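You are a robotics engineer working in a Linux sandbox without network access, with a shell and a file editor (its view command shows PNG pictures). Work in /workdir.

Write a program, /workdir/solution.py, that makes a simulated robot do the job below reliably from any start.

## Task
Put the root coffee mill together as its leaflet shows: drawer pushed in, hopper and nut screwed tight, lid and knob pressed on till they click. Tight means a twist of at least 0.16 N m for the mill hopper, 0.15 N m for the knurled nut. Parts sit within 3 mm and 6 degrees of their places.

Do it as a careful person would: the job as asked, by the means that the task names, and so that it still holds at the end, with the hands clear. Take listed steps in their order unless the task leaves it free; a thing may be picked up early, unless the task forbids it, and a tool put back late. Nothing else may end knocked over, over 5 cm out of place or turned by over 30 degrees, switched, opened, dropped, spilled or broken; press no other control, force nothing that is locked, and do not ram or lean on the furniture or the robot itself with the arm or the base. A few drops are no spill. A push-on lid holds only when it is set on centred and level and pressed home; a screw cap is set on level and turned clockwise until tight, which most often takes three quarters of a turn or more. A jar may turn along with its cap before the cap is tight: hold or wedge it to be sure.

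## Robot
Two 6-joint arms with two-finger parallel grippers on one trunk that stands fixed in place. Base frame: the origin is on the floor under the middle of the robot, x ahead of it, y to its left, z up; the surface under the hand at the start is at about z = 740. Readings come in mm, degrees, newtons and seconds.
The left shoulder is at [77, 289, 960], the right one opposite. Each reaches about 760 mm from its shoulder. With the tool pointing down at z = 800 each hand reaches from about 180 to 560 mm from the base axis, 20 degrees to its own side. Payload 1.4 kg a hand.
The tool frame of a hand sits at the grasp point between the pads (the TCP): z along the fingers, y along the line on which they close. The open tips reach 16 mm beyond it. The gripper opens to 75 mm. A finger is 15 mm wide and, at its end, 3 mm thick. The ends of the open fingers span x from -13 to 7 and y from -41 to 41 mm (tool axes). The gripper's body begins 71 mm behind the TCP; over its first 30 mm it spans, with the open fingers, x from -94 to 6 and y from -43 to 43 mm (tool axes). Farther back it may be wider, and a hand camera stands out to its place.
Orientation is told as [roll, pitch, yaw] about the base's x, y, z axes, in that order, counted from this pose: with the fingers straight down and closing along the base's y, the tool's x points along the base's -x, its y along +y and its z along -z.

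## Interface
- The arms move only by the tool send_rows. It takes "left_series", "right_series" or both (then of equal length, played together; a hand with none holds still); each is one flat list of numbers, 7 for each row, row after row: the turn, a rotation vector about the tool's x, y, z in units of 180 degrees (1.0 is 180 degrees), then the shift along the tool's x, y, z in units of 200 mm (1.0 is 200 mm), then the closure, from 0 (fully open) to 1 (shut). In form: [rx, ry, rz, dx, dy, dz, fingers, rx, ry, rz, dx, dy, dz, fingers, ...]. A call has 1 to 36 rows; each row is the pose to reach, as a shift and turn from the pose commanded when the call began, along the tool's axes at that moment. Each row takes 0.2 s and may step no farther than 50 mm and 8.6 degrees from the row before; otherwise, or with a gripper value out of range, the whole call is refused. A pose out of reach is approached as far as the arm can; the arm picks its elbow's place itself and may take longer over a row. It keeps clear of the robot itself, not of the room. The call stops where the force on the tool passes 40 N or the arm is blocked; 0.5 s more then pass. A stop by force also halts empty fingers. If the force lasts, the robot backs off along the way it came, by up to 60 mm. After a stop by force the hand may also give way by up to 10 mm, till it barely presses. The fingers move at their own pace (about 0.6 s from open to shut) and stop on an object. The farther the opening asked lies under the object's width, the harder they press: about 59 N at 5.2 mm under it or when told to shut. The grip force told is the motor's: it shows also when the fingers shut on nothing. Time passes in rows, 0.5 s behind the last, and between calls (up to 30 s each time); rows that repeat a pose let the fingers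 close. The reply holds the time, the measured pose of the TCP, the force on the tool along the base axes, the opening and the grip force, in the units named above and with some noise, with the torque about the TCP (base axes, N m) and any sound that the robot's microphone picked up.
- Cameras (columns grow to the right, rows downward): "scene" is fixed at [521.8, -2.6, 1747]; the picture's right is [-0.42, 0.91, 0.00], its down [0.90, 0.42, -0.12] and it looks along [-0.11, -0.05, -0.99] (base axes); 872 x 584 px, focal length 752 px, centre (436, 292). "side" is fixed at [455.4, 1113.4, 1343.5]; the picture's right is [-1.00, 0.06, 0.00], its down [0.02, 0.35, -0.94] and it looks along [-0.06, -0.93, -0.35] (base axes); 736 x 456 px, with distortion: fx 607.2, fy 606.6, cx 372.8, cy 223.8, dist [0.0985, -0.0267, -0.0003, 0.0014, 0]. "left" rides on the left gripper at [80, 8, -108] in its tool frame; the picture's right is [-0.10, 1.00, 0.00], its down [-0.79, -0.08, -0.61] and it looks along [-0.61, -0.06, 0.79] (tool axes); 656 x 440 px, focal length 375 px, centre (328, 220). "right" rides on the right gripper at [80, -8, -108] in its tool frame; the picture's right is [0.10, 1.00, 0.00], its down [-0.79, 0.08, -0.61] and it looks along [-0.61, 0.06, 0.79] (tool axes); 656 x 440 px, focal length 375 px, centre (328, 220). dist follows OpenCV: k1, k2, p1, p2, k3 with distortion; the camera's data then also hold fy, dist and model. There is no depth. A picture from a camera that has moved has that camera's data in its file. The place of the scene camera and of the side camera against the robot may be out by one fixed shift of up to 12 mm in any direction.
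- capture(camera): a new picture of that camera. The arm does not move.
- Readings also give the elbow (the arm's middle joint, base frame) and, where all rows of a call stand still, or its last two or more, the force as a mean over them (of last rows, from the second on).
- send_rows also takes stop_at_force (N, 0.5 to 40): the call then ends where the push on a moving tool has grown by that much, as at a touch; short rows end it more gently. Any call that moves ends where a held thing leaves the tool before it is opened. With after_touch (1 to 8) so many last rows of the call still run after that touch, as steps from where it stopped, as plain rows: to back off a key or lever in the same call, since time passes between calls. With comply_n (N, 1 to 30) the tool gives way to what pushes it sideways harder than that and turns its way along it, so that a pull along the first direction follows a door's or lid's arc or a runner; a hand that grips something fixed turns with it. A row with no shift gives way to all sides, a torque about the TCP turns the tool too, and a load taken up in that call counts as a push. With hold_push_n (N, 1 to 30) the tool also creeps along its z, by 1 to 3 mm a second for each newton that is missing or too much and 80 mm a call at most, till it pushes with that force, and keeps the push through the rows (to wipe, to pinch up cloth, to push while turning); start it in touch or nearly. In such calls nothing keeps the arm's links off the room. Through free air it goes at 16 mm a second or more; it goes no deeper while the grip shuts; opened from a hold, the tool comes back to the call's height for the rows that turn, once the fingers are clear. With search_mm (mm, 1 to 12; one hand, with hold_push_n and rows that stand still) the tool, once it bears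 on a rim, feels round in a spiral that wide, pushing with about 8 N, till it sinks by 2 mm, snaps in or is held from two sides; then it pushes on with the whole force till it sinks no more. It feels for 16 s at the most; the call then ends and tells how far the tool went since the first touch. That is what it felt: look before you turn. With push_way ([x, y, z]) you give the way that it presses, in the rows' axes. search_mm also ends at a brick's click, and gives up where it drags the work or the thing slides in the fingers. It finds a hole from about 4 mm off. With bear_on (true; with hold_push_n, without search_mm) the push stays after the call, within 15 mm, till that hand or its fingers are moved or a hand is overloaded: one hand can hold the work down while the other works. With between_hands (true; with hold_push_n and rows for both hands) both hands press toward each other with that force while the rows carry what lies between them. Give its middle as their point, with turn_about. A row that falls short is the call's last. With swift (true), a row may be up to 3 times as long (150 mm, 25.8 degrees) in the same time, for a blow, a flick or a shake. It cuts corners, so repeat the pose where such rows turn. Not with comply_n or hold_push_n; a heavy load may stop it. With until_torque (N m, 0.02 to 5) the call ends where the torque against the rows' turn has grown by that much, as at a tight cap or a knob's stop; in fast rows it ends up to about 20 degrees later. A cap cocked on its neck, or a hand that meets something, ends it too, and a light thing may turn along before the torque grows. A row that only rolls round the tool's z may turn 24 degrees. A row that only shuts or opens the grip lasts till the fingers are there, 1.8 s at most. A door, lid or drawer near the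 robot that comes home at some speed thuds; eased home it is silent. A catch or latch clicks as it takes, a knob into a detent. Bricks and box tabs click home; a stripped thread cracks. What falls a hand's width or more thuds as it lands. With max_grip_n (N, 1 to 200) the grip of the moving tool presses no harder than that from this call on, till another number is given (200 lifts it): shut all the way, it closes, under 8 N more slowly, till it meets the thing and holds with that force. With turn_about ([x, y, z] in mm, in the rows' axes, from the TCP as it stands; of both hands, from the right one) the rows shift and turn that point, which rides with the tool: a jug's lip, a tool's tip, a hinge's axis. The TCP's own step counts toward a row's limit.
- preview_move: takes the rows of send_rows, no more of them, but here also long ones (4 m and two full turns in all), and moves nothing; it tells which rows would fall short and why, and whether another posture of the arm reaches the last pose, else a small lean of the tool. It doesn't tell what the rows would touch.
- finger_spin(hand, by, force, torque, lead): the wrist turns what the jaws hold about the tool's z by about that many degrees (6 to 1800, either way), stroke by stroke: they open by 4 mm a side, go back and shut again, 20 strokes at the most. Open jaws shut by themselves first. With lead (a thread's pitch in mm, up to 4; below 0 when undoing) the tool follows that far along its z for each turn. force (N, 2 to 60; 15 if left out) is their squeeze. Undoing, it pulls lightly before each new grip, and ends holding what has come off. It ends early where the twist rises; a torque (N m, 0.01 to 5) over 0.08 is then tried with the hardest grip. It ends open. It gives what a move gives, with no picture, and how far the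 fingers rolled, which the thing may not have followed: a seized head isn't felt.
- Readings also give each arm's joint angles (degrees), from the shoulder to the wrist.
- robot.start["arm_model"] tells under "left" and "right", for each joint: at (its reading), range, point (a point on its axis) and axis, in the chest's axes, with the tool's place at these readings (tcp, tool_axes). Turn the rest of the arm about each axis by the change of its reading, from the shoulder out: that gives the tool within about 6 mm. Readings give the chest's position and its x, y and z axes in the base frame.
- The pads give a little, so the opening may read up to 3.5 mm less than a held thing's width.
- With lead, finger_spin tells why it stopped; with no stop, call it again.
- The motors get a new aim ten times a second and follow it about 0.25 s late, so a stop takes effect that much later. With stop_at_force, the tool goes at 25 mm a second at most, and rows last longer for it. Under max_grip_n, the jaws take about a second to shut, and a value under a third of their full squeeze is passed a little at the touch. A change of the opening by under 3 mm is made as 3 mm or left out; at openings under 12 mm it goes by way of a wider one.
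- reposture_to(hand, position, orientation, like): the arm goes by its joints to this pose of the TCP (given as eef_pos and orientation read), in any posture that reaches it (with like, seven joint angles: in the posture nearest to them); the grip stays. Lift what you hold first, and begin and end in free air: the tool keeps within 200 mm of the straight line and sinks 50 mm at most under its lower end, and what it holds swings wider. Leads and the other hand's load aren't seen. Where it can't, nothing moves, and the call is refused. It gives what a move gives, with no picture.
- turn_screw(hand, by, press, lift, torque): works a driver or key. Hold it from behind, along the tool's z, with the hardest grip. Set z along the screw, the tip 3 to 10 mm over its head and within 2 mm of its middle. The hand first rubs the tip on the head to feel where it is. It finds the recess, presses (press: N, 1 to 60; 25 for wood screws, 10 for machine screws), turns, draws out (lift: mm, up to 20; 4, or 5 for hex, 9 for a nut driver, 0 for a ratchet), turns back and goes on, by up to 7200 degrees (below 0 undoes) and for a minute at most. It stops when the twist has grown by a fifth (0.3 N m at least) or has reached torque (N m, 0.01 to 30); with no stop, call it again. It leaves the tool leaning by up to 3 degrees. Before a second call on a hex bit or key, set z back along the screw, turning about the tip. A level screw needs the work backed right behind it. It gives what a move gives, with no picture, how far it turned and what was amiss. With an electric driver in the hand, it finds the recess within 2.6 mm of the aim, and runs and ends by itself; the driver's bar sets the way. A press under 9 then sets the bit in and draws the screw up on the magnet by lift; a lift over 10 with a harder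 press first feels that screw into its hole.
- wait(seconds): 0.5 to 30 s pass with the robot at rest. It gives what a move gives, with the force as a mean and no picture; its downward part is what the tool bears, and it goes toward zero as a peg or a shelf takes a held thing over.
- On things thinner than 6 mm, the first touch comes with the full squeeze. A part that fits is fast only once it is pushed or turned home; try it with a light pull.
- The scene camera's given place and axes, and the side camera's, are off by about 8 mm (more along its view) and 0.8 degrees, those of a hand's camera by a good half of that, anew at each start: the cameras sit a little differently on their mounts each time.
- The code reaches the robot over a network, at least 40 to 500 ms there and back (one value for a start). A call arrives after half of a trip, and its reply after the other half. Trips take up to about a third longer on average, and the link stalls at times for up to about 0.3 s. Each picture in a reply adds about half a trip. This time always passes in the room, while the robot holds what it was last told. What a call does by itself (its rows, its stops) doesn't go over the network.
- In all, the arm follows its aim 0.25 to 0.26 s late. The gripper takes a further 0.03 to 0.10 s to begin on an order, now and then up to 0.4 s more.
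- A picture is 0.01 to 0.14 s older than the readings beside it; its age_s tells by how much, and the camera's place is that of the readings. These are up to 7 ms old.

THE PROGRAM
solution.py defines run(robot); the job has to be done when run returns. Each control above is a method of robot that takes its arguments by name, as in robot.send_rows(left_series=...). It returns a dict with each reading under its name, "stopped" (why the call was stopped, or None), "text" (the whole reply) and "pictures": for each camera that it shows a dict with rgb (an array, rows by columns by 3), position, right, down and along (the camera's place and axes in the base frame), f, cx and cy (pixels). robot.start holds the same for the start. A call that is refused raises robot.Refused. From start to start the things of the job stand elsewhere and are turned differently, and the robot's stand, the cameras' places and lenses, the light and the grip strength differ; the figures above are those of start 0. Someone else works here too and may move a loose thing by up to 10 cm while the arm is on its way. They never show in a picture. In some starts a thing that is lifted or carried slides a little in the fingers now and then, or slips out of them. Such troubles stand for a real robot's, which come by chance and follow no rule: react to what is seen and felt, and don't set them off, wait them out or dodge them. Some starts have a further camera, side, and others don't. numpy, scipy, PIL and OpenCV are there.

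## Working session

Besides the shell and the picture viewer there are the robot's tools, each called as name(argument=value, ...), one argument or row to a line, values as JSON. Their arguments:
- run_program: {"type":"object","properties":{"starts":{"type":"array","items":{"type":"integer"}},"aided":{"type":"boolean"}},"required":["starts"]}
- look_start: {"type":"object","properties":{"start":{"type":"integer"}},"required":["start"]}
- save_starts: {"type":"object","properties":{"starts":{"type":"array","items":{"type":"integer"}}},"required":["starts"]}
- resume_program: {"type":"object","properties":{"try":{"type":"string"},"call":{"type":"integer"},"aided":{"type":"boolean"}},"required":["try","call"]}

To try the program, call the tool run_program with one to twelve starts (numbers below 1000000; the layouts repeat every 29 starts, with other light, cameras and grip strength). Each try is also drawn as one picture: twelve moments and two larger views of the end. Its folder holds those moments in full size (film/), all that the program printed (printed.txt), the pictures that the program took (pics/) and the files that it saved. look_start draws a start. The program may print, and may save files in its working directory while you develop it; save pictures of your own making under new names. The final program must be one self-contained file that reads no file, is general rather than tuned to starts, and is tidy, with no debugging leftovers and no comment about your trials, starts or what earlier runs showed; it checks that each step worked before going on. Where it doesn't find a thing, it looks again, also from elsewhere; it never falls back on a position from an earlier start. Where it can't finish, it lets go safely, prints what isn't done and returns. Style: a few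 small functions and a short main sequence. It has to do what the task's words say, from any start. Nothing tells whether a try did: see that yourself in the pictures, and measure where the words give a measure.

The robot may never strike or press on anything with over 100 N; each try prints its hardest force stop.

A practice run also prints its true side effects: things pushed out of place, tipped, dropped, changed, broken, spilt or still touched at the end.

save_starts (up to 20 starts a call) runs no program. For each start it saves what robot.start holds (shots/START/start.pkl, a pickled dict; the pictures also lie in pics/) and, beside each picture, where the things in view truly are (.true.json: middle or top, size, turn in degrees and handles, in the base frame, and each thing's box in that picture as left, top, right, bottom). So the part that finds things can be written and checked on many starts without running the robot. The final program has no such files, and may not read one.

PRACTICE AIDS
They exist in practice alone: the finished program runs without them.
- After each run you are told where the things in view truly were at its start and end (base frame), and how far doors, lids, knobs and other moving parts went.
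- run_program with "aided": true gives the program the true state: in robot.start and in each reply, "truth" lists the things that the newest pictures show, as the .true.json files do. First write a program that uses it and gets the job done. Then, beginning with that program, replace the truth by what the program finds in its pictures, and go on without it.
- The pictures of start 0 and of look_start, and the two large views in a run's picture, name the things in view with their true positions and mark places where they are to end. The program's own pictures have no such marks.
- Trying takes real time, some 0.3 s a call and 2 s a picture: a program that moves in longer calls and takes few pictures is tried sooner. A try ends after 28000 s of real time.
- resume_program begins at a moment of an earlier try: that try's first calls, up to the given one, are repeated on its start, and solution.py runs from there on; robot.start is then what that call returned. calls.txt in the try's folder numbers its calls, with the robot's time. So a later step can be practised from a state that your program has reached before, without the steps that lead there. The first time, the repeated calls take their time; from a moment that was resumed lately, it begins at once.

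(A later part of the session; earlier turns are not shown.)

```bash
cd /workdir; cat src/6_plan.py
```

```text
# ---------------------------------------------------------------- choosing grips and ways

# Leans of the hand as (pitch about its closing line, tilt of that line).
LEANS = np.array([(pitch, 0) for pitch in np.arange(-30, 61, 7.5)])
FINE_LEANS = np.array([(pitch, tilt) for pitch in np.arange(-35, 63, 2.5) for tilt in (-12, 0, 12)])
HOOK_LEANS = np.array([(pitch, tilt) for pitch in np.arange(-30, 63, 2.5) for tilt in range(-36, 37, 12)])
TIPPINGS = np.array([spin('x', roll) @ spin('y', dip) for roll in range(-45, 46, 15) for dip in range(-115, 116, 5)])
RELEASES = (-64, 66, 18), (-54, 60, 9), (-36, 60, 1), (-26, 46, 1), (-16, 36, 1)    # the hand's pitch from, to; fall
TOPPLING = {'lid': 76, 'burr': 52, 'spacer': 52, 'nut': 48, 'drawer': 45, 'hopper': 40}    # tilts from which parts fall upright
CAPS, FIRST_STROKE = ('hopper', 'nut'), 45
DRAWER_GRIP_STOP = shift(29, 0, 1.8)    # this far from its home the fingers have to let the drawer go
ARRIVAL = {'spindle': 100, 'knob': 194}    # heights at which parts arrive over their homes, if not over the spindle
OVER_SPINDLE = 184
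FINGERTIP = shift(-8, 0, 13)
IN_THE_WAY, DETOUR = 8.0, 2.5
WARINESS = {'trunk': 12, 'leaflet': -5}    # more or less room than usual


@dataclass(frozen=True)
class Hold:
    """Where the fingertips take a part: height over its base, width there, place along its x, and headings."""
    tip: float
    width: float
    x: float = 0.0
    headings: tuple = (0,)
    fits: bool = True    # whether the part can be fitted with this hold, or only moved
    cost: float = 0.0
    aside: float = 0.0    # how far one finger sweeps the part to the hand's middle

    @property
    def opening(self):
        return self.width and min(self.width + 14 + 2 * abs(self.aside), 75)

    def tools(self, leans):
        """TCP poses in the part's frame, for each lean toward each heading."""
        pitch, tilt = np.repeat(leans, len(self.headings), 0).T
        tip = self.tip + self.width / 2 * abs(np.sin(np.radians(tilt)))
        corner = np.where(pitch < -10, -8.5, 6), 0, np.where(pitch < -10, 13.5, 16)
        ahead = np.where(pitch < -10, -3, 5 - pitch / 9)
        ahead -= (self.tip < 12) * np.clip(pitch / 5 - 7.5, 0, 2)    # or flat fingers squeeze a low part away
        return (shift(self.x, 0, tip) @ spin('z', np.tile(self.headings, len(leans))) @ shift(y=self.aside)
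                @ spin('x', tilt) @ shift(-ahead) @ spin('y', -pitch) @ DOWN @ inv(shift(*corner)))


HOLDS = {'drawer': [Hold(10, 58, 28.7, (180,)), Hold(10, 58, 28.7, cost=2), Hold(25.5, 6, 28.7, (90, 270)),
                    Hold(18, 4, -47, (90, 270), False), Hold(16, 50, -33, (0, 180), False)],
         'spindle': [Hold(55, 12)],
         'burr': [Hold(7, 38), Hold(2.5, 38, fits=False, cost=-1)],
         'hopper': [Hold(22, 58), Hold(35, 58, fits=False)],
         'lid': [Hold(10.5, 26)],
         'spacer': [Hold(1.5, 22)],
         'crank': [Hold(1, 20, 0, (0, 180)), Hold(9.5, 6, 65.5, (90, 270), False)],
         'nut': [Hold(3.5, 25), Hold(1.5, 25, fits=False, cost=-0.5)],
         'knob': [Hold(11, 24), Hold(7, 24, fits=False, cost=-1)]}
SWEEPS = {'burr': 11, 'lid': 17, 'spacer': 18, 'nut': 18, 'knob': 14}    # for parts in a tight corner
HOOKS = {'burr': 10, 'hopper': 42, 'lid': 14, 'spacer': 5.5}    # heights at which shut fingertips catch in a ring
WAISTS = {'drawer': slice(4), 'spindle': slice(2, 3), 'crank': slice(4, 5)}    # solids to take when they lie


def grips(name, pose, leans):
    """Holds with their TCP poses in the part's frame. A part that lies is taken across its level axes, or a bit askew."""
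    if stands(pose):
        sweeps = [replace(HOLDS[name][0], fits=False, cost=9, aside=sign * SWEEPS[name])
                  for sign in (-1, 1) if name in SWEEPS]
        return [(hold, hold.tools(leans)) for hold in HOLDS[name] + sweeps]
    found, waist = [], SHAPES[name][WAISTS.get(name, slice(None))]
    on_its_head = name not in KEYED and tilt_of(pose) > 165
    for skew, axis in product((0,) if on_its_head else (0, 22, 45, 67, 90), (1, 2)):
        frame = inv(pose) @ upright(*apply(pose, [middle_of(waist)])[0, :2], yaw=bearing(pose[:3, axis]) - 90)
        _, across, up = apply(inv(frame), corners_of(waist)).T
        stout = skew < 30 or np.ptp(apply(inv(frame @ spin('z', skew)), corners_of(waist))[:, 1]) < np.ptp(across) + 7
        if stout and abs(pose[2, axis]) < 0.35 and np.ptp(corners_of(SHAPES[name])[:, axis]) < 62:
            headings = tuple(range(0, 360, 15) if on_its_head else {-skew, skew, 180 - skew, 180 + skew})
            tip = max(up.mean() - 6, up.max() - 25, 1.5)
            hold = Hold(tip, np.ptp(across), 0, headings, name == 'spindle' and not skew, min(skew / 3, 14 + skew / 30))
            found.append((hold, frame @ hold.tools(leans[leans[:, 1] == 0])))
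    return found


def twins(name, step=15):
    """The turns that leave a standing part as it was."""
    return yaws(None if name in KEYED else 360, step)


@dataclass
class Carry:
    """A way to take a part and put it down: the TCP pose in the part's frame, and the part's goal."""
    cost: float = np.inf
    name: str = ''
    arm: Arm = None
    hold: Hold = None
    tool: np.ndarray = None
    goal: np.ndarray = None
    fits: bool = False    # whether the goal is on the mill


@dataclass
class Stroke:
    """A way to turn a cap: the TCP pose in the frame of its home where a stroke begins, and the angle."""
    cost: float
    arm: Arm
    tool: np.ndarray
    angle: float
    stop: np.ndarray = None    # the other hand's TCP pose, if it has to stop the crank


def cheapest(options):
    return min(options, key=lambda option: option.cost, default=Carry())


class Planner:
    """Rates grips and ways by the arms' reach and the room around the hand."""

    def __init__(self, bench, arms):
        self.bench, self.arms = bench, arms

    def nearest_arm(self, place):
        return min(self.arms, key=lambda arm: norm(place[:2] - SHOULDER[arm.side][:2]))

    def room(self, arm, poses, hand, without=()):
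        """Spare room between each thing and the hand with its TCP at these poses, and around the arm behind it."""
        limb = arm.limb_points(arm.joints_for(poses))
        around = np.min([distance.min(-1) for _, distance in self.bench.distances(limb, without)], 0) - LIMB_RADIUS
        return {**self.bench.room(poses, hand, without), 'arm': np.where(around > 10, 60, around)}

    def rate(self, arm, poses, gap, way, without):
        """Cost of TCP poses and of a straight way from them."""
        poses = np.array([shift(*share * np.array(way)) @ poses for share in np.linspace(0, 1, int(norm(way) / 45) + 2)])
        q = arm.joints_for(poses)
        reach, q = arm.room_to_limits(q).min(0), q[0]
        cost = ((q[..., 4] / 70) ** 2 + (q[..., 5] / 110) ** 2 + 4 * np.maximum(1 - reach / 24, 0) ** 2
                + np.maximum(80 - q[..., 2], 0) / 40 + arm.reluctance(poses[0]) + np.where(reach < 3, np.inf, 0))
        for thing, room in self.room(arm, poses[:, reach >= 3], hand_points(gap, arm.mount), without).items():
            room = room.min(0) - WARINESS.get(thing, 0)
            cramped = 2 * np.maximum(1 - room / 8, 0) ** 2
            if thing in self.bench.loose and thing != 'spindle':
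                cost[reach >= 3] += np.where(room < 0, IN_THE_WAY, cramped)
            else:
                cramped *= (room < 0) | (thing not in self.bench.fitted)
                cost[reach >= 3] += np.where(room < -8, np.inf, cramped + 1.5 * np.maximum(-2 - room, 0) ** 2)
        return cost

    def rate_held(self, name, arm, hold, poses, way=(0, 0, 3)):
        """Cost of holding a part with the TCP at these poses; a steep hand sees and works best."""
        pitch, tilt = np.degrees(np.arcsin(np.clip([-poses[..., 2, 0], poses[..., 2, 1]], -1, 1)))
        return self.rate(arm, poses, hold.opening, way, [name]) + (pitch / 35) ** 2 + (pitch < -1) + (tilt / 24) ** 2

    def seats(self, name):
        """Poses in which a part can be fitted, and the way to where it arrives."""
        home = self.bench.home(name)
        if name == 'drawer':
            return (home @ DRAWER_GRIP_STOP)[None], 60 * home[:3, 0]
        way = (ARRIVAL.get(name, OVER_SPINDLE) + TABLE - home[2, 3]) * UP
        return home @ (yaws(360, 90) if name == 'crank' else twins(name)), way

    def rate_seating(self, name, arm, hold, tools):
        """For each grip, the cost of its best seat and that seat. A cap is turned at once."""
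        seats, way = self.seats(name)
        cost = self.rate_held(name, arm, hold, seats @ tools[:, None], way)
        cost = np.mean([np.roll(cost, turn, 1) for turn in range(FIRST_STROKE // 15 + 1 if name in CAPS else 1)], 0)
        return cost.min(1), seats[cost.argmin(1)]

    def seatings(self, name):
        """For each arm and hold that can fit a standing part: the TCP poses in its frame, and their costs."""
        options = [(arm, hold, hold.tools(LEANS)) for arm in self.arms for hold in HOLDS[name] if hold.fits]
        return [(arm, hold, tools, self.rate_seating(name, arm, hold, tools)[0] + hold.cost) for arm, hold, tools in options]

    def after_detour(self, name):
        """About what fitting a part costs if it is first set down at a handy place."""
        return min(cost.min() for *_, cost in self.seatings(name)) + 2 * DETOUR

    def takings(self, name, leans, step=15):
        """For each arm and hold, the TCP poses in the part's frame that can take it, and their costs."""
        pose = self.bench.loose[name]
        turns = twins(name, step) if stands(pose) else np.eye(4)[None]
        way = (22 if name == 'spindle' and stands(pose) else 3) * UP
        least = np.inf
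        for (hold, tools), arm in product(grips(name, pose, leans), self.arms):
            if hold.cost > 8 and least < hold.cost + 3:
                break
            cost = np.vstack([self.rate_held(name, arm, hold, pose @ turns @ some[:, None], way)
                              for some in np.array_split(tools, len(tools) // 20 + 1)])
            cost += hold.cost + 15 * abs((pose @ tools)[:, 2, 1:2])
            order, least = np.argsort(cost.min(1))[:np.isfinite(cost.min(1)).sum()], min(least, cost.min())
            if len(order):
                yield arm, hold, (turns[cost.argmin(1)] @ tools)[order], cost.min(1)[order]

    def least_taking(self, name, loose, fitted, *fineness):
        """The cost of the best grip on a part if the parts stood like this."""
        bench = copy(self.bench)
        bench.loose, bench.fitted = loose, fitted
        return min((cost[0] for *_, cost in Planner(bench, self.arms).takings(name, *fineness)), default=np.inf)

    def direct(self, name):
        """The best carry from the table to the seat."""
        best = Carry()
        for arm, hold, tools, taking in self.takings(name, LEANS):
            if hold.fits:
                seating, seats = self.rate_seating(name, arm, hold, tools)
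                k = np.argmin(taking + seating)
                best = cheapest([best, Carry(taking[k] + seating[k], name, arm, hold, tools[k], seats[k], True)])
        return best

    def free_spots(self, name, keep_free):
        """Bare places on the table for a part, the handiest first, each with a cost for lying near an edge."""
        bench, shape = self.bench, SHAPES[name]
        size = norm(corners_of(shape) - middle_of(shape), axis=1).max()
        spots, bare, inland = bench.bare_spots()
        around = spots[:, None] + circle(size, 5, count=8)[:, :3]
        room = np.min([distance.min(1) for _, distance in bench.distances(around, [name])], 0)
        free = norm(spots[:, None, :2] - keep_free[:, :2], axis=2).min(1, initial=1e3)
        margin = 8 if stands(bench.loose[name]) else 28
        good = (bare > size + margin) & (room > margin + 8) & (free > size + 15)
        spots, risks = spots[good], np.interp(inland[good], (40, 130), (3.5, 0))
        reach = np.min([norm(spots[:, :2] - SHOULDER[arm.side][:2], axis=1) for arm in self.arms], 0)
        order = np.argsort(abs(reach - 380) + 0.5 * norm(spots - bench.loose[name][:3, 3], axis=1) + 20 * risks)
        return [(spots[k], risks[k]) for k in order[::len(order) // 50 + 1]]

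    def rate_later(self, name, poses, seatings):
        """Cost of the way to the seat from where a part would stand, turned in each of the yaws."""
        costs = [self.rate_held(name, arm, hold, poses @ tools[cost < 30, None], 3 * UP) + cost[cost < 30, None]
                 for arm, hold, tools, cost in seatings]
        return np.vstack(costs).min(0 if name in KEYED else None, initial=30)

    def rate_lying(self, name, poses):
        """A guess of the work that is left with a part let go like this: it is best taken leaning toward its foot."""
        hands = shift_by(poses[..., :3, 3]) @ spin('z', bearing(poses[..., :2, 2])) @ spin('y', 30) @ DOWN
        reach, tilt = np.max([arm.room_to_limits(arm.joints_for(hands)) for arm in self.arms], 0), tilt_of(poses)
        lying = (tilt > TOPPLING.get(name, 25)) * (8 + np.clip(6 - reach / 5, 0, 10))
        return lying + np.interp(tilt, (0, 86, 98, 180), (0, 17, 32, 48))

    def tipped(self, name, arm, hold, tools):
        """For each grip, the turns in which the hand can let a part go, as it lies or nearer upright, and how far it falls."""
        pose = self.bench.loose[name]
        if stands(pose):
            return np.tile(np.eye(4), (len(tools), 1, 1, 1)), np.zeros((len(tools), 1))
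        turns = TIPPINGS @ (spin('z', 90 - bearing((pose @ tools)[:, :2, 1])) @ pose)[:, None]
        hands = resting(SHAPES[name], (0, 0), turns) @ tools[:, None]
        pitch = np.degrees(np.arctan2(-hands[..., 2, 0], -hands[..., 2, 2]))
        falls = np.maximum(3 - table_room(hands, hand_points(hold.opening, arm.mount)), 0) * (tilt_of(TIPPINGS) > 1)
        cost = tilt_of(turns) + np.degrees(np.arcsin(abs(TIPPINGS[:, 2, 1]))) / 2 + falls / 2
        picks = [(cost + 999 * ((pitch < low) | (pitch > high) | (falls > most))).argmin(1) for low, high, most in RELEASES]
        picks = np.c_[(np.full(len(tools), tilt_of(TIPPINGS).argmin()), *picks * (name != 'spindle'))]
        return tuple(options[np.arange(len(tools))[:, None], picks] for options in (turns, falls))

    def aside(self, name, keep_free):
        """The best carry to a bare spot, counting the later way from there to the seat."""
        shape, lies, best, takings = SHAPES[name], not stands(self.bench.loose[name]), Carry(), []
        for arm, hold, tools, cost in self.takings(name, FINE_LEANS, 4):
            some = slice(None, None, len(tools) // 16 + 1) if lies else slice(12)
            takings.append((arm, hold, tools[some], cost[some], *self.tipped(name, arm, hold, tools[some])))
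        seatings = [] if lies else self.seatings(name)
        for count, (spot, risk) in enumerate(self.free_spots(name, keep_free) if takings else ()):
            later = 0 if lies else self.rate_later(name, resting(shape, spot, yaws()), seatings)
            for arm, hold, tools, taking, turns, falls in takings:
                goals = shift(z=falls[..., None]) @ resting(shape, spot, yaws() @ turns[:, :, None])
                cost = (taking[:, None, None] + self.rate_held(name, arm, hold, goals @ tools[:, None, None])
                        + DETOUR + risk + later + lies * self.rate_lying(name, goals) + falls[..., None] / 6)
                k = np.unravel_index(cost.argmin(), cost.shape)
                best = cheapest([best, Carry(cost[k], name, arm, hold, tools[k[0]], goals[k])])
            if count > 10 and best.cost < count:
                break
        cornered = best.cost > (12 if self.arms[0].trunk_overlap(self.bench.loose[name]) else 35)
        return cheapest([best, *self.drags(name)]) if cornered and name in HOOKS and not lies else best

    def drags(self, name):
        """Ways to get a part out of a corner with the shut fingertips, set in its hole or behind it."""
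        bench, pose, corners = self.bench, self.bench.loose[name], corners_of(SHAPES[name])
        hooked, middle = name in HOOKS and stands(pose), centre(name, pose)
        hold = Hold(HOOKS[name] if hooked else 3, 0)
        every = upright(*middle[:2]) @ np.vstack(yaws(360, 4) @ hold.tools(HOOK_LEANS)[:, None])
        within_reach = {arm: every[arm.room_to_limits(arm.joints_for(every)) > -25 * (not hooked)] for arm in self.arms}
        for along in circle(1, 0, count=16)[:, :3]:
            behind = 0 if hooked else 8 + ((middle - apply(pose, corners)) @ along).max()
            swept, options = shift_by(np.outer((25, 50), along)) @ pose, []
            if all(room.min() > 2 for _, room in bench.distances(apply(swept, corners), [name])):
                for arm, hands in within_reach.items():
                    hands = shift_by(-behind * along) @ hands
                    for some in np.array_split(hands, 20) if len(hands) > 20 else ():
                        cost = self.rate_held(name, arm, hold, some, 50 * along)
                        if not hooked:
                            inside = apply(inv(pose) @ some, hand_points(0, arm.mount)[0]).reshape(-1, 3)
                            cost[np.min([s.distance(inside) for s in SHAPES[name]], 0).reshape(len(some), -1).min(1) < 3] = np.inf
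                        options.append(Carry(cost.min(), name, arm, hold, inv(pose) @ some[cost.argmin()], swept[1]))
            best = cheapest(options)
            if best.cost < 60:
                later = self.least_taking(name, {**bench.loose, name: best.goal}, bench.fitted, FINE_LEANS, 8)
                print(name, along.round(1), best.arm.side, round(best.cost, 1), round(later, 1))
                yield replace(best, cost=best.cost + min(later, 40) + 4 * DETOUR)

    def blockers(self, carry):
        """The loose parts in the way of a carry, and the points near the table that it needs free."""
        bench, hand = self.bench, hand_points(carry.hold.opening, carry.arm.mount)
        way = self.seats(carry.name)[1] if carry.fits else 3 * UP
        poses = np.array([bench.loose[carry.name], carry.goal, shift(*way / 2) @ carry.goal, shift(*way) @ carry.goal])
        room, points = bench.room(poses @ carry.tool, hand), np.vstack(apply(poses @ carry.tool, hand[0]))
        return {thing for thing in bench.loose if room[thing].min() < 0}, points[points[:, 2] < TABLE + 60]

    def hemmed_in(self, name):
        """Whether a loose part is hard to take and may get harder as the mill is built up."""
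        bench, earlier = self.bench, list(HOMES)[:min(list(HOMES).index(name), 6)]
        later = {name: bench.loose[name]}, {thing: bench.home(thing) for thing in earlier}
        now = {thing: bench.loose[thing] for thing in (name, 'spindle')}, bench.fitted
        if name == 'spindle' or name in bench.doubtful or self.least_taking(name, *later, LEANS) < 7:
            return False
        later, now = (self.least_taking(name, *parts, FINE_LEANS, 4) for parts in (later, now))
        beside = norm((bench.loose[name] - bench.mill)[:2, 3]) < 130
        return later > max(now + (-0.2 if beside else 1), 6)

    def next_carry(self, name):
        """What to move next so that a part gets to its seat: the part itself, or what is in its way."""
        bench, keep_free = self.bench, np.zeros((0, 3))
        if name == 'drawer':
            keep_free = apply(bench.mill, [(x, y, 12) for x in range(55, 170, 10) for y in range(-30, 31, 10)])
        in_front = {thing for thing, room in bench.distances(keep_free) if thing in bench.loose and (room < 8).any()}
        early = next(filter(self.hemmed_in, list(bench.loose)), None) if name == 'spindle' else None
        carry, waiting = self.aside(early, keep_free) if early else self.direct(name), [early or name]
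        if carry.cost > self.after_detour(name) and not early and not (name == 'spindle' and stands(bench.loose[name])):
            carry = cheapest([carry, self.aside(name, keep_free)])
        while carry.cost < np.inf:
            blockers, points = self.blockers(carry)
            blockers = (blockers | (in_front if carry.fits else set())) - {'spindle', *waiting}
            if not blockers:
                return carry
            waiting.append(min(blockers))
            keep_free = np.vstack([keep_free, points])
            carry = self.aside(waiting[-1], keep_free)
        raise Trouble(f'there is no way to take the {waiting[-1]}')

    def regrip(self, name):
        """The best way to take hold of a part again that sits on the mill."""
        pose = self.bench.fitted[name]
        goals, hold = upright(*pose[:3, 3], yaw_of(pose)) @ twins(name), HOLDS[name][0]
        tools, options = hold.tools(LEANS), []
        for arm in self.arms:
            cost = self.rate_held(name, arm, hold, goals @ tools[:, None], 25 * UP)
            tool, goal = np.unravel_index(cost.argmin(), cost.shape)
            options.append(Carry(cost.min(), name, arm, hold, tools[tool], goals[goal], True))
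        if cheapest(options).cost == np.inf:
            raise Trouble(f'there is no way to take the {name} again')
        return cheapest(options)

    def drawer_push(self):
        """The arm and the TCP pose with which open fingers touch the shut drawer: its front, or sideways its knob."""
        mill = self.bench.mill
        pitch, turn = (grid.ravel() for grid in np.meshgrid(range(30, 61, 5), (0, -15, 15)))
        tools, extra = [upright(50.5, 0, 30, 180 + turn) @ spin('y', -pitch) @ DOWN @ inv(FINGERTIP)], [abs(turn) / 5]
        for sign in (-1, 1):
            pitch = np.arange(0, 41, 5)
            hand = spin('z', 90 * sign) @ spin('y', -pitch) @ DOWN @ shift(5, -20.5 * sign, -1)
            tools.append(shift(67.5, 0, 29) @ spin('y', 13) @ hand)
            extra.append(2 + pitch / 20)
        tools, extra = mill @ np.vstack(tools), np.hstack(extra)
        cost = np.array([self.rate(arm, tools, 30, 45 * mill[:3, 0], ['drawer']) + extra for arm in self.arms])
        if cost.min() == np.inf:
            raise Trouble('there is no way to push the drawer')
        arm, tool = np.unravel_index(cost.argmin(), cost.shape)
        return self.arms[arm], tools[tool]

    def rate_turning(self, name):
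        """TCP poses in the frame of a cap's home by lean and heading, and their cost for each arm."""
        hold = HOLDS[name][0]
        tools = yaws() @ hold.tools(LEANS[LEANS[:, 0] >= 0])[:, None]
        poses = self.bench.home(name) @ tools
        return tools, np.array([self.rate_held(name, arm, hold, poses, 20 * UP) for arm in self.arms])

    def widest_stroke(self, tools, cost, stop=None):
        steps = np.arange(2, 9)
        along = np.array([np.roll(cost, step, -1) for step in range(steps[-1] + 1)])
        total = np.array([(along[:step + 1].mean(0) + along[:step + 1].max(0)) / 2 + 30 / step for step in steps])
        step, arm, lean, heading = np.unravel_index(total.argmin(), total.shape)
        return Stroke(total.min(), self.arms[arm], tools[lean, heading], 15 * steps[step], stop)

    def stroke(self, name):
        stroke = self.widest_stroke(*self.rate_turning(name))
        if stroke.cost == np.inf:
            raise Trouble(f'there is no way to turn the {name}')
        return stroke

    def crank_stop(self):
        """A stroke for the nut with the other hand's shut fingers in the crank's way, but not in the camera's."""
        bench, (tools, turning) = self.bench, self.rate_turning('nut')
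        place, turn, pitch = (grid.ravel() for grid in np.meshgrid(range(0, 360, 12), (-25, 0, 25), (60, 72, 84)))
        places = upright(*bench.fitted['crank'][:3, 3], yaw_of(bench.fitted['crank']) + place)
        stops = [places @ upright(60, aside, 13, 180 + turn) @ spin('y', -pitch) @ DOWN for aside in (10, -20)]
        costs = np.array([self.rate(arm, stops[0], 0, 30 * UP, ['crank']) + abs(turn) / 15 for arm in self.arms])
        costs[:, abs(wrap(place + 9)) < 30] = np.inf
        points, needed = hand_points(HOLDS['nut'][0].opening, self.arms[0].mount)
        sight = line(points[-1], (0, 0, 10), 20)[:, :3]
        points, needed = apply(bench.home('nut') @ tools, np.vstack([points, sight])), np.r_[needed, 0 * sight[:, 0]]
        best = Stroke(np.inf, None, None, 0)
        for other, stop in np.argwhere(costs < 7):
            local = np.vstack([apply(inv(poses[stop]), points.reshape(-1, 3)) for poses in stops])
            distance = np.min([solid.distance(local) for solid in SHUT_HAND], 0).reshape(2, *points.shape[:3])
            room = (distance - needed).min((0, 3))
            cost = turning + costs[other, stop] + np.where(room < 8, np.inf, 4 * np.maximum(1 - room / 26, 0))
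            cost[other] = np.inf
            best = cheapest([best, self.widest_stroke(tools, cost, stops[0][stop])])
        if best.cost == np.inf:
            raise Trouble('there is no way to hold the crank')
        return best

    def handy_crank_direction(self):
        """The direction of the crank, from the leaflet's, in which the knob is best pressed on."""
        bench, crank, costs = self.bench, self.bench.fitted['crank'], {}
        for angle in range(-180, 180, 15):
            bench.fitted['crank'] = bench.about_axis(angle) @ bench.mill @ HOMES['crank']
            costs[angle] = min(self.direct('knob').cost, self.after_detour('knob')) + abs(angle) / 150
        bench.fitted['crank'] = crank
        return min(costs, key=costs.get)

    def headroom(self, arm, pose, least):
        """How high the hand has to be over a pose to stay well clear of the mill from there on up."""
        heights, bench = least + np.arange(0, 120, 10), self.bench
        room = bench.room(shift(z=heights) @ pose, hand_points(arm.gap, arm.mount))
        cramped = np.min([room[thing] for thing in ('mill', *bench.fitted)], 0) < 12
        return heights[cramped].max(initial=least - 10) + 10

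    def route(self, arm, goal, load):
        """Joint path up, across and down to a pose, as low as leaves room for an arm that trails below it."""
        hand, ends, best = hand_points(arm.gap, arm.mount, load), (arm.pose, goal), (-np.inf, None)
        for level, elbow in product(max(end[2, 3] for end in ends) + np.arange(0, 281, 20), (38, 0)):
            up, down = (arm.raised(end, np.linspace(0, level - end[2, 3], 6), elbow) for end in ends)
            path = np.vstack([up[1:-1], np.linspace(up[-1], down[-1], 30), down[-2::-1]])
            poses = arm.pose_at(np.vstack([arm.q, path]))
            gone = np.r_[0, np.cumsum(step_sizes(poses) @ (1, 2))]
            ramps = 0.12 * np.array([gone, gone[-1] - gone])
            poses[5:-5, 2, 3] -= np.minimum(ramps.min(0), 18)[5:-5]
            room = np.min([*self.room(arm, poses, hand).values(), apply(poses, hand[0])[..., 2].min(1) - TABLE - 20], 0)
            wanted = np.minimum((room[[0, -1], None] + ramps).min(0), 18)
            best = max(best, ((room - wanted).min(), path), key=first)
            if best[0] > -2:
                break
        return best[1]

    def stopovers(self, arm, goal, load):
        """Low poses on the way to a goal, before and behind the mill, so that a load is high up only near it."""
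        poses = arm.pose_at(np.linspace(arm.q, arm.joints_for(goal), 30))
        poses = shift(z=TABLE + 50 - apply(poses, load)[..., 2].min(1)) @ poses
        room = self.room(arm, poses, hand_points(arm.gap, arm.mount, load))
        at_mill = np.min([room[thing] for thing in ('mill', *self.bench.fitted)], 0) < 35
        free = (np.min([*room.values()], 0) > 22) & (arm.room_to_limits(arm.joints_for(poses)) > 5)
        stops = []
        for way in (slice(None), slice(None, None, -1)) if at_mill.any() else ():
            low = poses[way][free[way] & (np.cumsum(at_mill[way]) == 0)]
            stops += [pose for pose in low[-1:] if norm((pose - poses[way][0])[:2, 3]) > 50]
        return stops

    def viewpoint(self, arm, target, distance, without=(), side=0):
        """The steepest pose from which the hand camera has a free view of a point, turned by about side."""
        heading = bearing(target - SHOULDER[arm.side])
        turn, pitch, far = (grid.ravel() for grid in np.meshgrid(range(-60, 61, 15), range(-20, 60, 5), (1, 1.3, 1.6)))
        poses = spin('z', heading + turn) @ spin('y', -pitch) @ DOWN
        aimed = apply(poses @ arm.mount, far[:, None, None] * distance * np.array([0, -0.2, 1]))[:, 0]
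        poses = shift_by(target - aimed) @ poses
        room = np.min([*self.room(arm, poses, hand_points(arm.gap, arm.mount)).values()], 0)
        q = arm.joints_for(poses)
        good = (room > 22) & (arm.room_to_limits(q) > 5) & (poses[:, 2, 3] > TABLE + 70)
        cost = abs(pitch) / 30 + abs(turn - side) / 30 + 2 * far + np.maximum(50 - q[:, 2], 0) / 15
        wary = 22 + 1.5 * np.sqrt(np.trace(arm.doubt_of(shift_by(target))[:3, :3]))
        cost += arm.reluctance(poses) + 10 * np.maximum(1 - room / wary, 0)
        around = target + circle(15, 0, count=8)[:, :3]
        covered = [hidden(around, eye, self.bench.things(without).values()).mean()
                   for eye in (poses[good] @ arm.mount)[:, :3, 3]]
        if not covered:
            raise OutOfReach(f'the {arm.side} hand cannot look there')
        return poses[good][np.argmin(cost[good] + 8 * np.array(covered))]
```

```bash
cd /workdir; cat /tmp/tdrag.py; cat /tmp/o1; diff /tmp/src_056b/6_plan.py src/6_plan.py; for f in src/*.py; do diff /tmp/src_056b/$(basename $f) $f > /dev/null || echo $f; done
```

```text
import sys,time; sys.path.insert(0,'/workdir/dev'); import ck, numpy as np
np.set_printoptions(precision=1,suppress=True,linewidth=200)
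for spec in sys.argv[1:]:
    run,tag,name=spec.split(':')
    G,h=ck.get(run,tag); b=h.bench; P=h.planner; pose=b.loose[name]
    for a in h.arms: a.mishaps=[]
    print('==',spec,(G['inv'](b.mill)@pose)[:2,3],'tilt',round(G['tilt_of'](pose)),'take',P.least_taking(name,b.loose,b.fitted,G['FINE_LEANS'],4)); t=time.time()
    c=G['cheapest'](list(P.drags(name))); print('  time %.0f'%(time.time()-t),c.cost)
    if c.arm:
        T=pose@c.tool; r=P.room(c.arm,T[None],G['hand_points'](0,c.arm.mount))
        print('  ',c.arm.side,'goal',(G['inv'](b.mill)@c.goal)[:2,3],'q',c.arm.joints_for(T),'lean',np.degrees(np.arcsin([-T[2,0],T[2,1]])),{k:round(float(v[0]),1) for k,v in r.items() if v[0]<8})
== 056_start237:10:nut [-24.  -68.8] tilt 142 take inf
  time 75 inf
== 056_start237:1:nut [-42.1 -85.4] tilt 0 take 7.865865850954977
  time 16 inf
== 055_start208:7:nut [-42.  -86.3] tilt 0 take 29.161042748775188
  time 50 inf
269,280c269,291
<         """Ways to draw a ring out of a corner, with the shut fingertips in its hole."""
<         bench, pose, hold = self.bench, self.bench.loose[name], Hold(HOOKS[name], 0)
<         every = np.vstack(twins(name, 4) @ hold.tools(HOOK_LEANS)[:, None])
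<         for arm in self.arms:
<             cost = np.hstack([self.rate_held(name, arm, hold, pose @ some) for some in np.array_split(every, 20)])
<             tools = every[cost.argsort()[:30]]
<             for way in circle(50, 0, count=16)[:, :3]:
<                 cost, goal = self.rate_held(name, arm, hold, pose @ tools, way), shift_by(way) @ pose
<                 swept = apply(shift_by(np.outer((0.5, 1), way)) @ pose, corners_of(SHAPES[name]))
<                 if cost.min() < 60 and all(room.min() > 2 for _, room in bench.distances(swept, [name])):
<                     later = self.least_taking(name, {**bench.loose, name: goal}, bench.fitted, FINE_LEANS, 8)
<                     yield Carry(cost.min() + min(later, 40) + 4 * DETOUR, name, arm, hold, tools[cost.argmin()], goal)
---
>         """Ways to get a part out of a corner with the shut fingertips, set in its hole or behind it."""
>         bench, pose, corners = self.bench, self.bench.loose[name], corners_of(SHAPES[name])
>         hooked, middle = name in HOOKS and stands(pose), centre(name, pose)
>         hold = Hold(HOOKS[name] if hooked else 3, 0)
>         every = upright(*middle[:2]) @ np.vstack(yaws(360, 4) @ hold.tools(HOOK_LEANS)[:, None])
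>         within_reach = {arm: every[arm.room_to_limits(arm.joints_for(every)) > -25 * (not hooked)] for arm in self.arms}
>         for along in circle(1, 0, count=16)[:, :3]:
>             behind = 0 if hooked else 8 + ((middle - apply(pose, corners)) @ along).max()
>             swept, options = shift_by(np.outer((25, 50), along)) @ pose, []
>             if all(room.min() > 2 for _, room in bench.distances(apply(swept, corners), [name])):
>                 for arm, hands in within_reach.items():
>                     hands = shift_by(-behind * along) @ hands
>                     for some in np.array_split(hands, 20) if len(hands) > 20 else ():
>                         cost = self.rate_held(name, arm, hold, some, 50 * along)
>                         if not hooked:
>                             inside = apply(inv(pose) @ some, hand_points(0, arm.mount)[0]).reshape(-1, 3)
>                             cost[np.min([s.distance(inside) for s in SHAPES[name]], 0).reshape(len(some), -1).min(1) < 3] = np.inf
>                         options.append(Carry(cost.min(), name, arm, hold, inv(pose) @ some[cost.argmin()], swept[1]))
>             best = cheapest(options)
>             if best.cost < 60:
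>                 later = self.least_taking(name, {**bench.loose, name: best.goal}, bench.fitted, FINE_LEANS, 8)
>                 print(name, along.round(1), best.arm.side, round(best.cost, 1), round(later, 1))
>                 yield replace(best, cost=best.cost + min(later, 40) + 4 * DETOUR)
src/2_shapes.py
src/6_plan.py
```

```bash
cd /workdir; cat src/7_hands.py
```

```text
# ---------------------------------------------------------------- looking, taking and carrying

PARK = {'left': np.array([75.0, -10, 95, 80, 0, 0]), 'right': np.array([-75.0, -10, 95, 80, 0, 0])}
FIXED = spread(0.05, 0.05, 0.05, 0.05, 0.05, 0.05)
FIRM_GRIP, SLID_GRIP = spread(1, 0.5, 1, 0.4, 1.3, 0.4), spread(3, 0.7, 3, 1, 5, 1.5)
ON_MILL = {'drawer': spread(4, 0.5, 0.5, 0.1, 0.1, 0.5), 'crank': spread(0.4, 0.4, 2, 1, 3, 3),
           'spindle': spread(0.5, 0.5, 3, 1, 1, 3), 'knob': spread(2, 2, 3, 1, 1, 0.01)}


class Hands:
    """Both arms at the bench; one works while the other is parked."""

    def __init__(self, robot):
        self.robot, self.arms = robot, [Arm(robot, side) for side in SHOULDER]
        self.arms[0].other, self.arms[1].other = self.arms[::-1]
        for arm in self.arms:
            arm.calibrate_camera()
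            arm.follow([arm.raised(arm.pose, [1070 - arm.pose[2, 3]])[0], PARK[arm.side]], speed=40)
        self.arm, self.clicked = self.arms[0], set()
        self.held = self.carry = self.gripped = self.in_hand = self.origin = None
        overview = self.overview()
        self.bench = Bench(overview, find_mill([overview] + [View(robot.start['pictures'][side]) for side in SHOULDER]))
        self.planner = Planner(self.bench, self.arms)
        for arm in self.arms:
            self.align(arm)

    def travel(self, goal, load=()):
        self.arm.follow(self.planner.route(self.arm, goal, load))

    def park(self):
        if abs(self.arm.q - PARK[self.arm.side]).max() > 8:
            self.travel(self.arm.pose_at(PARK[self.arm.side]))

    def use(self, arm):
        if arm is not self.arm and self.arm is not self.bench.guard:
            self.park()
        self.arm = arm

    def withdraw(self):
        """Parks the working arm, then the one that stands guard."""
        if self.bench.guard:
            self.use(self.bench.guard)
            self.bench.guard = None
        self.park()
        for arm in self.arms:
            if arm.closure > 0.9:
                arm.set_gap(40)

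    def overview(self):
        return View(self.robot.capture(camera='scene')['pictures']['scene'])

    def survey(self):
        self.withdraw()
        self.bench.update(self.overview())

    def look_at(self, target, distance, without=(), side=0):
        """A view of a point with the hand camera; the mill, where it shows, corrects the arm's errors."""
        self.travel(self.planner.viewpoint(self.arm, target, distance, without, side))
        view = self.arm.look()
        self.see_mill(view, unsure=without)
        return view

    def align(self, arm):
        """Lets an arm learn its errors from two views of the mill, and with them where the robot stands."""
        bench, seen = self.bench, 0
        self.use(arm)
        for distance, side in ((300, 0), (200, 0), (300, 30), (200, -30), (250, 60)):
            self.travel(self.planner.viewpoint(arm, bench.mill[:3, 3] + 60 * UP, distance, ['mill'], side))
            seen += self.see_mill_anew(arm.look())
            if seen == 2:
                bench.trunk = shift_by((arm.pose - forward(arm.side, arm.q))[:3, 3]) @ TRUNK_POSE
                return
        raise Trouble(f'the {arm.side} camera does not see the mill')

    def in_view(self, without):
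        """What may hide things from the camera."""
        held = [(SHAPES[self.held], self.arm.pose @ self.in_hand)] if self.held else []
        return held + list(self.bench.things([*without, 'trunk', 'leaflet']).values())

    def see_mill(self, view, guess=None, unsure=()):
        """Corrects the arm's errors by the mill and those of its parts whose place is sure."""
        bench, turning = self.bench, ['knob'] if self.held == 'knob' else ['crank', 'knob']
        sure = [name for name in bench.fitted if name not in (*unsure, *turning)]
        others = self.in_view(['mill', *sure])
        return self.arm.observe(view, bench.assembly(sure), bench.mill, FIXED, others, guess) is not None

    def see_mill_anew(self, view):
        """As see_mill, for an arm that may be far from where it is thought to be: the mill's colours lead to it."""
        mill, others = self.bench.mill, self.in_view(['mill'])
        guesses = [mill] + [likeness(view, MILL_BLOCK, mill @ spin('z', turn), 70, False)[1] for turn in (-6, 0, 6)]
        doubt = self.arm.doubt_of(mill) + FIXED
        return self.see_mill(view, max((fit(view, BODY, guess, doubt, others) for guess in guesses), key=merit).pose)

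    def see_fitted(self, name, view=None):
        """Measures a part on the mill; tells whether it is seen there. The crank may have swung, the drawer stuck."""
        arm, bench = self.arm, self.bench
        if view is None:
            view = arm.look()
            self.see_mill(view, unsure=[name])
        shape, pose, others = SHAPES[name], bench.fitted[name], self.in_view([name])
        if name in KEYED:
            level = upright(*pose[:3, 3], yaw_of(pose))
            turned = [level @ spin('z', turn) @ spin('y', dip) for turn in range(-12, 13, 3) for dip in (-7, 0, 7)]
            options = turned if name == 'crank' else bench.home(name) @ shift(np.arange(0, 37, 2))
            pose = max(options, key=lambda option: confirmed(view, shape, option, others))
        pose = arm.observe(view, shape, pose, ON_MILL.get(name, spread(0.6, 0.6, 3, 1, 1, 0.01)), others)
        if pose is not None:
            bench.fitted[name] = pose
        return pose is not None

    def see_crank(self):
        """Finds with the scene camera how far the crank is turned from the leaflet's direction."""
        bench, riders = self.bench, [name for name in ('crank', 'knob') if name in self.bench.fitted]
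        self.withdraw()
        view, axis = self.overview(), shift_by(bench.home('crank')[:3, 3])
        mill = bench.assembly([name for name in bench.fitted if name not in riders])
        view.pose = bench.mill @ inv(fit(view, mill, bench.mill, spread(2, 2, 1, 0.3, 0.3, 1.5)).pose) @ view.pose
        shape = [Placed(SHAPES[name], inv(HOMES['crank']) @ HOMES[name]) for name in riders]
        others = self.in_view(riders)
        guesses, colours = axis @ yaws(360, 2), view.colours()
        bar = view.pixels(apply(guesses, [(x, y, 7) for x in range(30, 60, 2) for y in (-3, 0, 3)]))
        iron = view.sample(colours['iron'] + colours['dark'], bar).mean(1)
        scores = iron * [confirmed(view, shape, pose, others) for pose in guesses]
        found = max((fit(view, shape, pose, spread(1, 1, 1, 0.5, 2, 2), others)
                     for pose in guesses[np.argsort(-scores)[:3]]), key=merit)
        if found.support < 0.2:
            raise Trouble('the crank is not seen')
        for name in riders:
            bench.fitted[name] = axis @ spin('z', yaw_of(found.pose)) if name == 'crank' else bench.home(name)
        return wrap(yaw_of(found.pose) - yaw_of(bench.mill @ HOMES['crank']))

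    def see_part(self, name, view, radius=0):
        """Measures where a loose part is, seeking it first within the radius; tells whether it is there."""
        bench = self.bench
        shape, pose = SHAPES[name], bench.loose[name]
        in_block, colours = name == 'spindle' and stands(pose), STANDING[name] if stands(pose) else shape
        if in_block:
            shape, pose = BLOCK + [Placed(shape, IN_BLOCK)], upright(*pose[:2, 3], yaw=yaw_of(pose))
        others = self.in_view([name, 'block'] if in_block else [name])
        if radius:
            turns = yaws(PERIOD.get(name) if stands(pose) else None) @ pose
            more = range(-45, 45, 15) if in_block else (0, 180) if len(turns) > 1 else ()
            guesses, middle = [pose], [middle_of(colours)]
            for score, match in search(view, colours, apply(pose, middle)[0], radius, turns)[:1]:
                options = np.array([pose] + [spin('z', turn) @ match for turn in more])
                guesses += list(resting(colours, apply(match, middle)[0], options)) * (score > 0.3)
            found = max((fit(view, shape, guess, on_table(name, guess, 4, 6), others) for guess in guesses), key=merit)
            if len(guesses) == 1 and (found.support < 0.42 or found.count < 60):
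                return False
            pose = found.pose
        elif len(edges_in_view(view, shape, pose, others)) < 40:
            return True
        pose = self.arm.observe(view, shape, pose, on_table(name, pose, 3, 3), others)
        if pose is None or in_block and radius and not holds_spindle(view, pose):
            return False
        bench.put(name, pose)
        return True

    def inspect(self, name):
        """Looks at a loose part from near; tells whether it is about where it was thought to be."""
        bench, before = self.bench, self.bench.loose[name]
        seen = self.see_part(name, self.look_at(centre(name, before) * (1, 1, 0) + (TABLE + 12) * UP, 190, [name]), 40)
        if not seen:
            self.arm.mishaps.append(self.arm.pose)
            self.survey()
            if bench.stayed(name, before):
                bench.doubtful.add(name)
        return seen and bench.stayed(name, before)

    def examine(self, name, guess):
        """Tells from two sides how a doubtful part lies near a guess; True if it is there."""
        bench, place = self.bench, centre(name, guess)
        bench.loose[name] = guess
        self.use(self.planner.nearest_arm(place))
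        self.arm.set_gap(75)
        view = self.look_at(place, 190, [name], -30)
        if name == 'spindle' and stands(guess) and self.see_part(name, view, 40):
            return True
        found = bench.sightings(view, name, place, 40)
        if not found:
            return False
        place = centre(name, found[0])
        options = rank(name, view, likely_stances(name, view, place), self.in_view([name]), 9, name in bench.touched)[:10]
        bench.loose[name] = options[0][1]
        view = self.look_at(place, 190, [name], 30)
        _, pose, support = rank(name, view, options, self.in_view([name]), 3, name in bench.touched)[0]
        colours = likeness(view, SHAPES[name], pose, 2)[0]
        if support < 0.22 or colours < 0.3 or support + colours < 0.7 or not bench.is_free(centre(name, pose)[None]):
            return False
        bench.put(name, pose)
        if name in KEYED and stands(pose):
            self.see_part(name, view, 40)    # tells its two ends apart
        return True

    def sweep(self, name):
        """Where a doubtful part may be: in the scene picture, at its last place, or as the hand cameras see the table."""
        bench, last = self.bench, self.bench.loose.get(name)
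        self.survey()
        if last is not None:
            yield from bench.sightings(bench.overview, name, last[:2, 3], 130)
            yield last
        yield from bench.sightings(bench.overview, name, bench.mill[:2, 3], 440)
        places = bench.hiding_places((bench.mill if last is None else last)[:3, 3])
        for _ in range(8):
            target, places = places[0], places[norm(places - places[0], axis=1) > 40]
            bench.loose.pop(name, None)
            self.use(self.planner.nearest_arm(target))
            with suppress(OutOfReach):
                view = self.look_at(target, 260)
                covered = hidden(places, view.pose[:3, 3], self.in_view([]))
                places = places[~view.sees(places) | covered | (norm(places - target, axis=1) > 130)]
                yield from bench.sightings(view, name, target, 130)
            if not len(places):
                return

    def seek(self, name):
        """Looks for a part on the table; tells whether it is found."""
        bench, tried = self.bench, []
        bench.doubtful.add(name)
        for guess in self.sweep(name):
            if all(norm(centre(name, guess) - place) > 15 for place in tried):
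                tried.append(centre(name, guess))
                with suppress(OutOfReach):
                    if self.examine(name, guess):
                        return True
        bench.loose.pop(name, None)
        bench.doubtful.remove(name)
        return False

    def clear_doubts(self, needed):
        """Seeks the parts that have fallen, were moved or have not been seen."""
        bench = self.bench
        for name in sorted(bench.doubtful | {needed} - set(bench.loose)):
            self.seek(name)
        if needed not in bench.loose:
            raise Trouble(f'the {needed} was not found')

    def fit_held(self, view, in_hand, slack):
        """Fits the held part; slack is how it may have moved, in tool axes."""
        follow = to_vector(inv(in_hand) @ np.array([from_vector(step) for step in np.eye(6)]) @ in_hand).T
        follow[5] *= self.held in KEYED
        doubt = follow @ slack @ follow.T + FIXED
        return fit(view, SHAPES[self.held], self.arm.pose @ in_hand, doubt, self.in_view([])[1:])

    def see_held(self, view, floor=TABLE):
        """Measures how the part sits in the fingers, where it may have slid or tipped, though not below a floor."""
        found, *fits = (self.fit_held(view, self.gripped, slack) for slack in (FIRM_GRIP, SLID_GRIP))
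        if max(found.support, fits[0].support) < 0.45:
            drops = np.arange(3, min(corners_of(SHAPES[self.held])[:, 2].max() - self.carry.hold.tip, 45), 6)
            guesses = [shift(z=10) @ spin('y', tip) @ shift(z=-10) @ self.gripped @ shift(z=-drop)
                       for drop in drops for tip in (-10, 0, 10)]
            fits += [self.fit_held(view, guess, SLID_GRIP) for guess in guesses]
        slid = max((wide for wide in fits if wide.pose[2, 3] > floor - 3), key=lambda f: f.support, default=found)
        if slid.support > max(found.support / 0.8, found.support + 0.8 / np.sqrt(slid.count + 1), 0.36):
            found, self.gripped = slid, inv(self.arm.pose) @ slid.pose
        if found.support < 0.27:
            raise Trouble(f'the {self.held} has shifted in the fingers')
        self.in_hand = inv(self.arm.pose) @ found.pose

    def grip(self, name, hold, force=200):
        self.arm.set_gap(0, max_grip_n=force)
        if not -5.5 < self.arm.gap - hold.width < (2.5 if hold.fits else 9):
            raise Trouble(f'the fingers missed the {name}')

    def hold(self, carry, pose):
        """Shuts the fingers on a part that is at this pose."""
        self.in_hand = self.gripped = inv(self.arm.pose) @ pose
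        self.grip(carry.name, carry.hold)
        self.held, self.carry = carry.name, carry

    def descend(self, carry):
        """Lowers the hand to a part on the table by sight; tells whether the part is still there."""
        arm, bench, name = self.arm, self.bench, carry.name
        arm.set_gap(carry.hold.opening)
        tool = bench.loose[name] @ carry.tool
        above = np.clip(apply(bench.loose[name], corners_of(SHAPES[name]))[:, 2].max() - tool[2, 3] + 23, 20, 30)
        clear = self.planner.headroom(arm, tool, above)
        self.travel(arm.pose_at(arm.raised(tool, [clear], 0)[0]))
        if clear > above:
            self.see_mill(arm.look())
            arm.lift(above, tool)
        for approach in (lambda goal: arm.move(shift(z=4) @ goal), lambda goal: arm.settle(goal, (1.5, 1.5, 1.5))):
            view = arm.look()
            self.see_mill(view)
            if not self.see_part(name, view):
                arm.lift(clear, tool)
                return False
            approach(bench.loose[name] @ carry.tool)
        bench.doubtful.add(name)
        bench.touched.add(name)
        return True

    def drag(self, carry):
        """Draws a ring along the table by its hole."""
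        arm, loose = self.arm, self.bench.loose
        path = arm.joints_for(shift_by(np.linspace((0, 0, 0), (carry.goal - loose[carry.name])[:3, 3], 20)) @ arm.pose)
        path = np.vstack([path[[0] * 4], path])
        arm.play(path + sag(path) + arm.preload(-7 * UP) + arm.tremor(len(path)) / 2)
        loose[carry.name] = carry.goal
        arm.relax()
        arm.lift(self.planner.headroom(arm, arm.pose, 25))

    def take(self, carry):
        """Grips the part between the fingers and lifts it clear."""
        arm, bench, name = self.arm, self.bench, carry.name
        self.origin = shift_by(carry.hold.aside * arm.pose[:3, 1] * (1, 1, 0)) @ bench.loose[name]
        self.hold(carry, self.origin)
        del bench.loose[name]
        bench.doubtful.remove(name)
        tool = arm.pose
        for _ in range(3):
            missing = self.origin[2, 3] + 25 - (arm.pose @ self.in_hand)[2, 3]
            if missing > 7:
                arm.lift((arm.pose - tool)[2, 3] + missing, tool)
                if carry.fits:
                    self.see_held(arm.look())
        clear = self.planner.headroom(arm, tool, 25)
        if clear > 25:
            arm.lift(max(clear, (arm.pose - tool)[2, 3]), tool)

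    def carry_to(self, goal):
        goal, load = goal @ inv(self.in_hand), apply(self.in_hand, corners_of(SHAPES[self.held]))
        for pose in [*self.planner.stopovers(self.arm, goal, load), goal]:
            self.travel(pose, load)

    def locate(self):
        """Measures the held part against the mill and gives its pose in the mill's frame."""
        view = self.arm.look()
        self.see_mill(view)
        self.see_held(view, self.bench.home(self.held)[2, 3])
        return inv(self.bench.mill) @ self.arm.pose @ self.in_hand

    def line_up(self, goal, within, free=True):
        """Brings the held part to a pose at the mill, by sight."""
        for _ in range(6 if free else 3):
            self.locate()
            if self.arm.is_at(goal, within, self.in_hand):
                break
            self.arm.move(goal, self.in_hand, free=free)

    def release(self):
        """Opens the fingers and tells where the part was left."""
        pose = self.arm.pose @ self.in_hand
        self.arm.relax()
        self.arm.set_gap(replace(self.carry.hold, aside=0).opening)
        self.held = None
        return pose

    def put_down(self, goal):
        """Leaves the held part on the table; if it was not upright, it has to be sought again."""
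        name, arm, bench = self.held, self.arm, self.bench
        self.carry_to(shift(z=20) @ goal)
        with suppress(Trouble):
            arm.follow(arm.raised(goal @ inv(self.in_hand), np.linspace(16, -2, 5), 0), speed=8, free=False)
        bench.put(name, self.release())
        if tilt_of(goal) > 1 or not stands(self.origin):
            bench.doubtful.add(name)
        arm.lift(25)

    def back_off(self, height):
        """Lifts the hand; where it hangs on something, it first draws it away from the trunk or its camera from the mill."""
        arm = self.arm
        try:
            arm.lift(height)
        except Trouble:
            away = ((arm.pose @ arm.mount) - self.bench.mill)[:3, 3] * (1, 1, 0)
            away = np.array([1, 0, 0]) if arm.pose[0, 3] < 270 else away
            arm.follow([arm.joints_for(shift_by(20 * away / norm(away)) @ arm.pose).clip(*arm.limits)], 8)
            arm.lift(height)

    def recover(self):
        """Puts back what is still held, withdraws and looks anew."""
        arm, bench, name = self.arm, self.bench, self.held
        pose = arm.pose @ self.in_hand if name else None
        if name and arm.gap > 2:
            local = inv(bench.mill) @ pose
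            if name == 'drawer' and local[0, 3] < 105 and abs(local[1, 3]) < 20 and local[2, 3] < 30:
                arm.move(shift(*(108 - local[0, 3]) * bench.mill[:3, 0]) @ arm.pose)
            self.back_off(max(ARRIVAL.get(name, OVER_SPINDLE) - local[2, 3], 5) if norm(local[:2, 3]) < 80 else 25)
            goals = self.origin @ twins(name if stands(self.origin) else 'drawer')
            cost = self.planner.rate_held(name, arm, self.carry.hold, goals @ inv(self.in_hand))
            self.put_down(goals[cost.argmin()])
        else:
            self.held = None
            arm.set_gap(max(min(arm.gap + 14, 75), 75 * (1 - arm.closure)))
            self.back_off(self.planner.headroom(arm, arm.pose, 30))
        if name:
            bench.loose.setdefault(name, resting(SHAPES[name], centre(name, pose), pose))
            bench.doubtful.add(name)
        self.survey()
```

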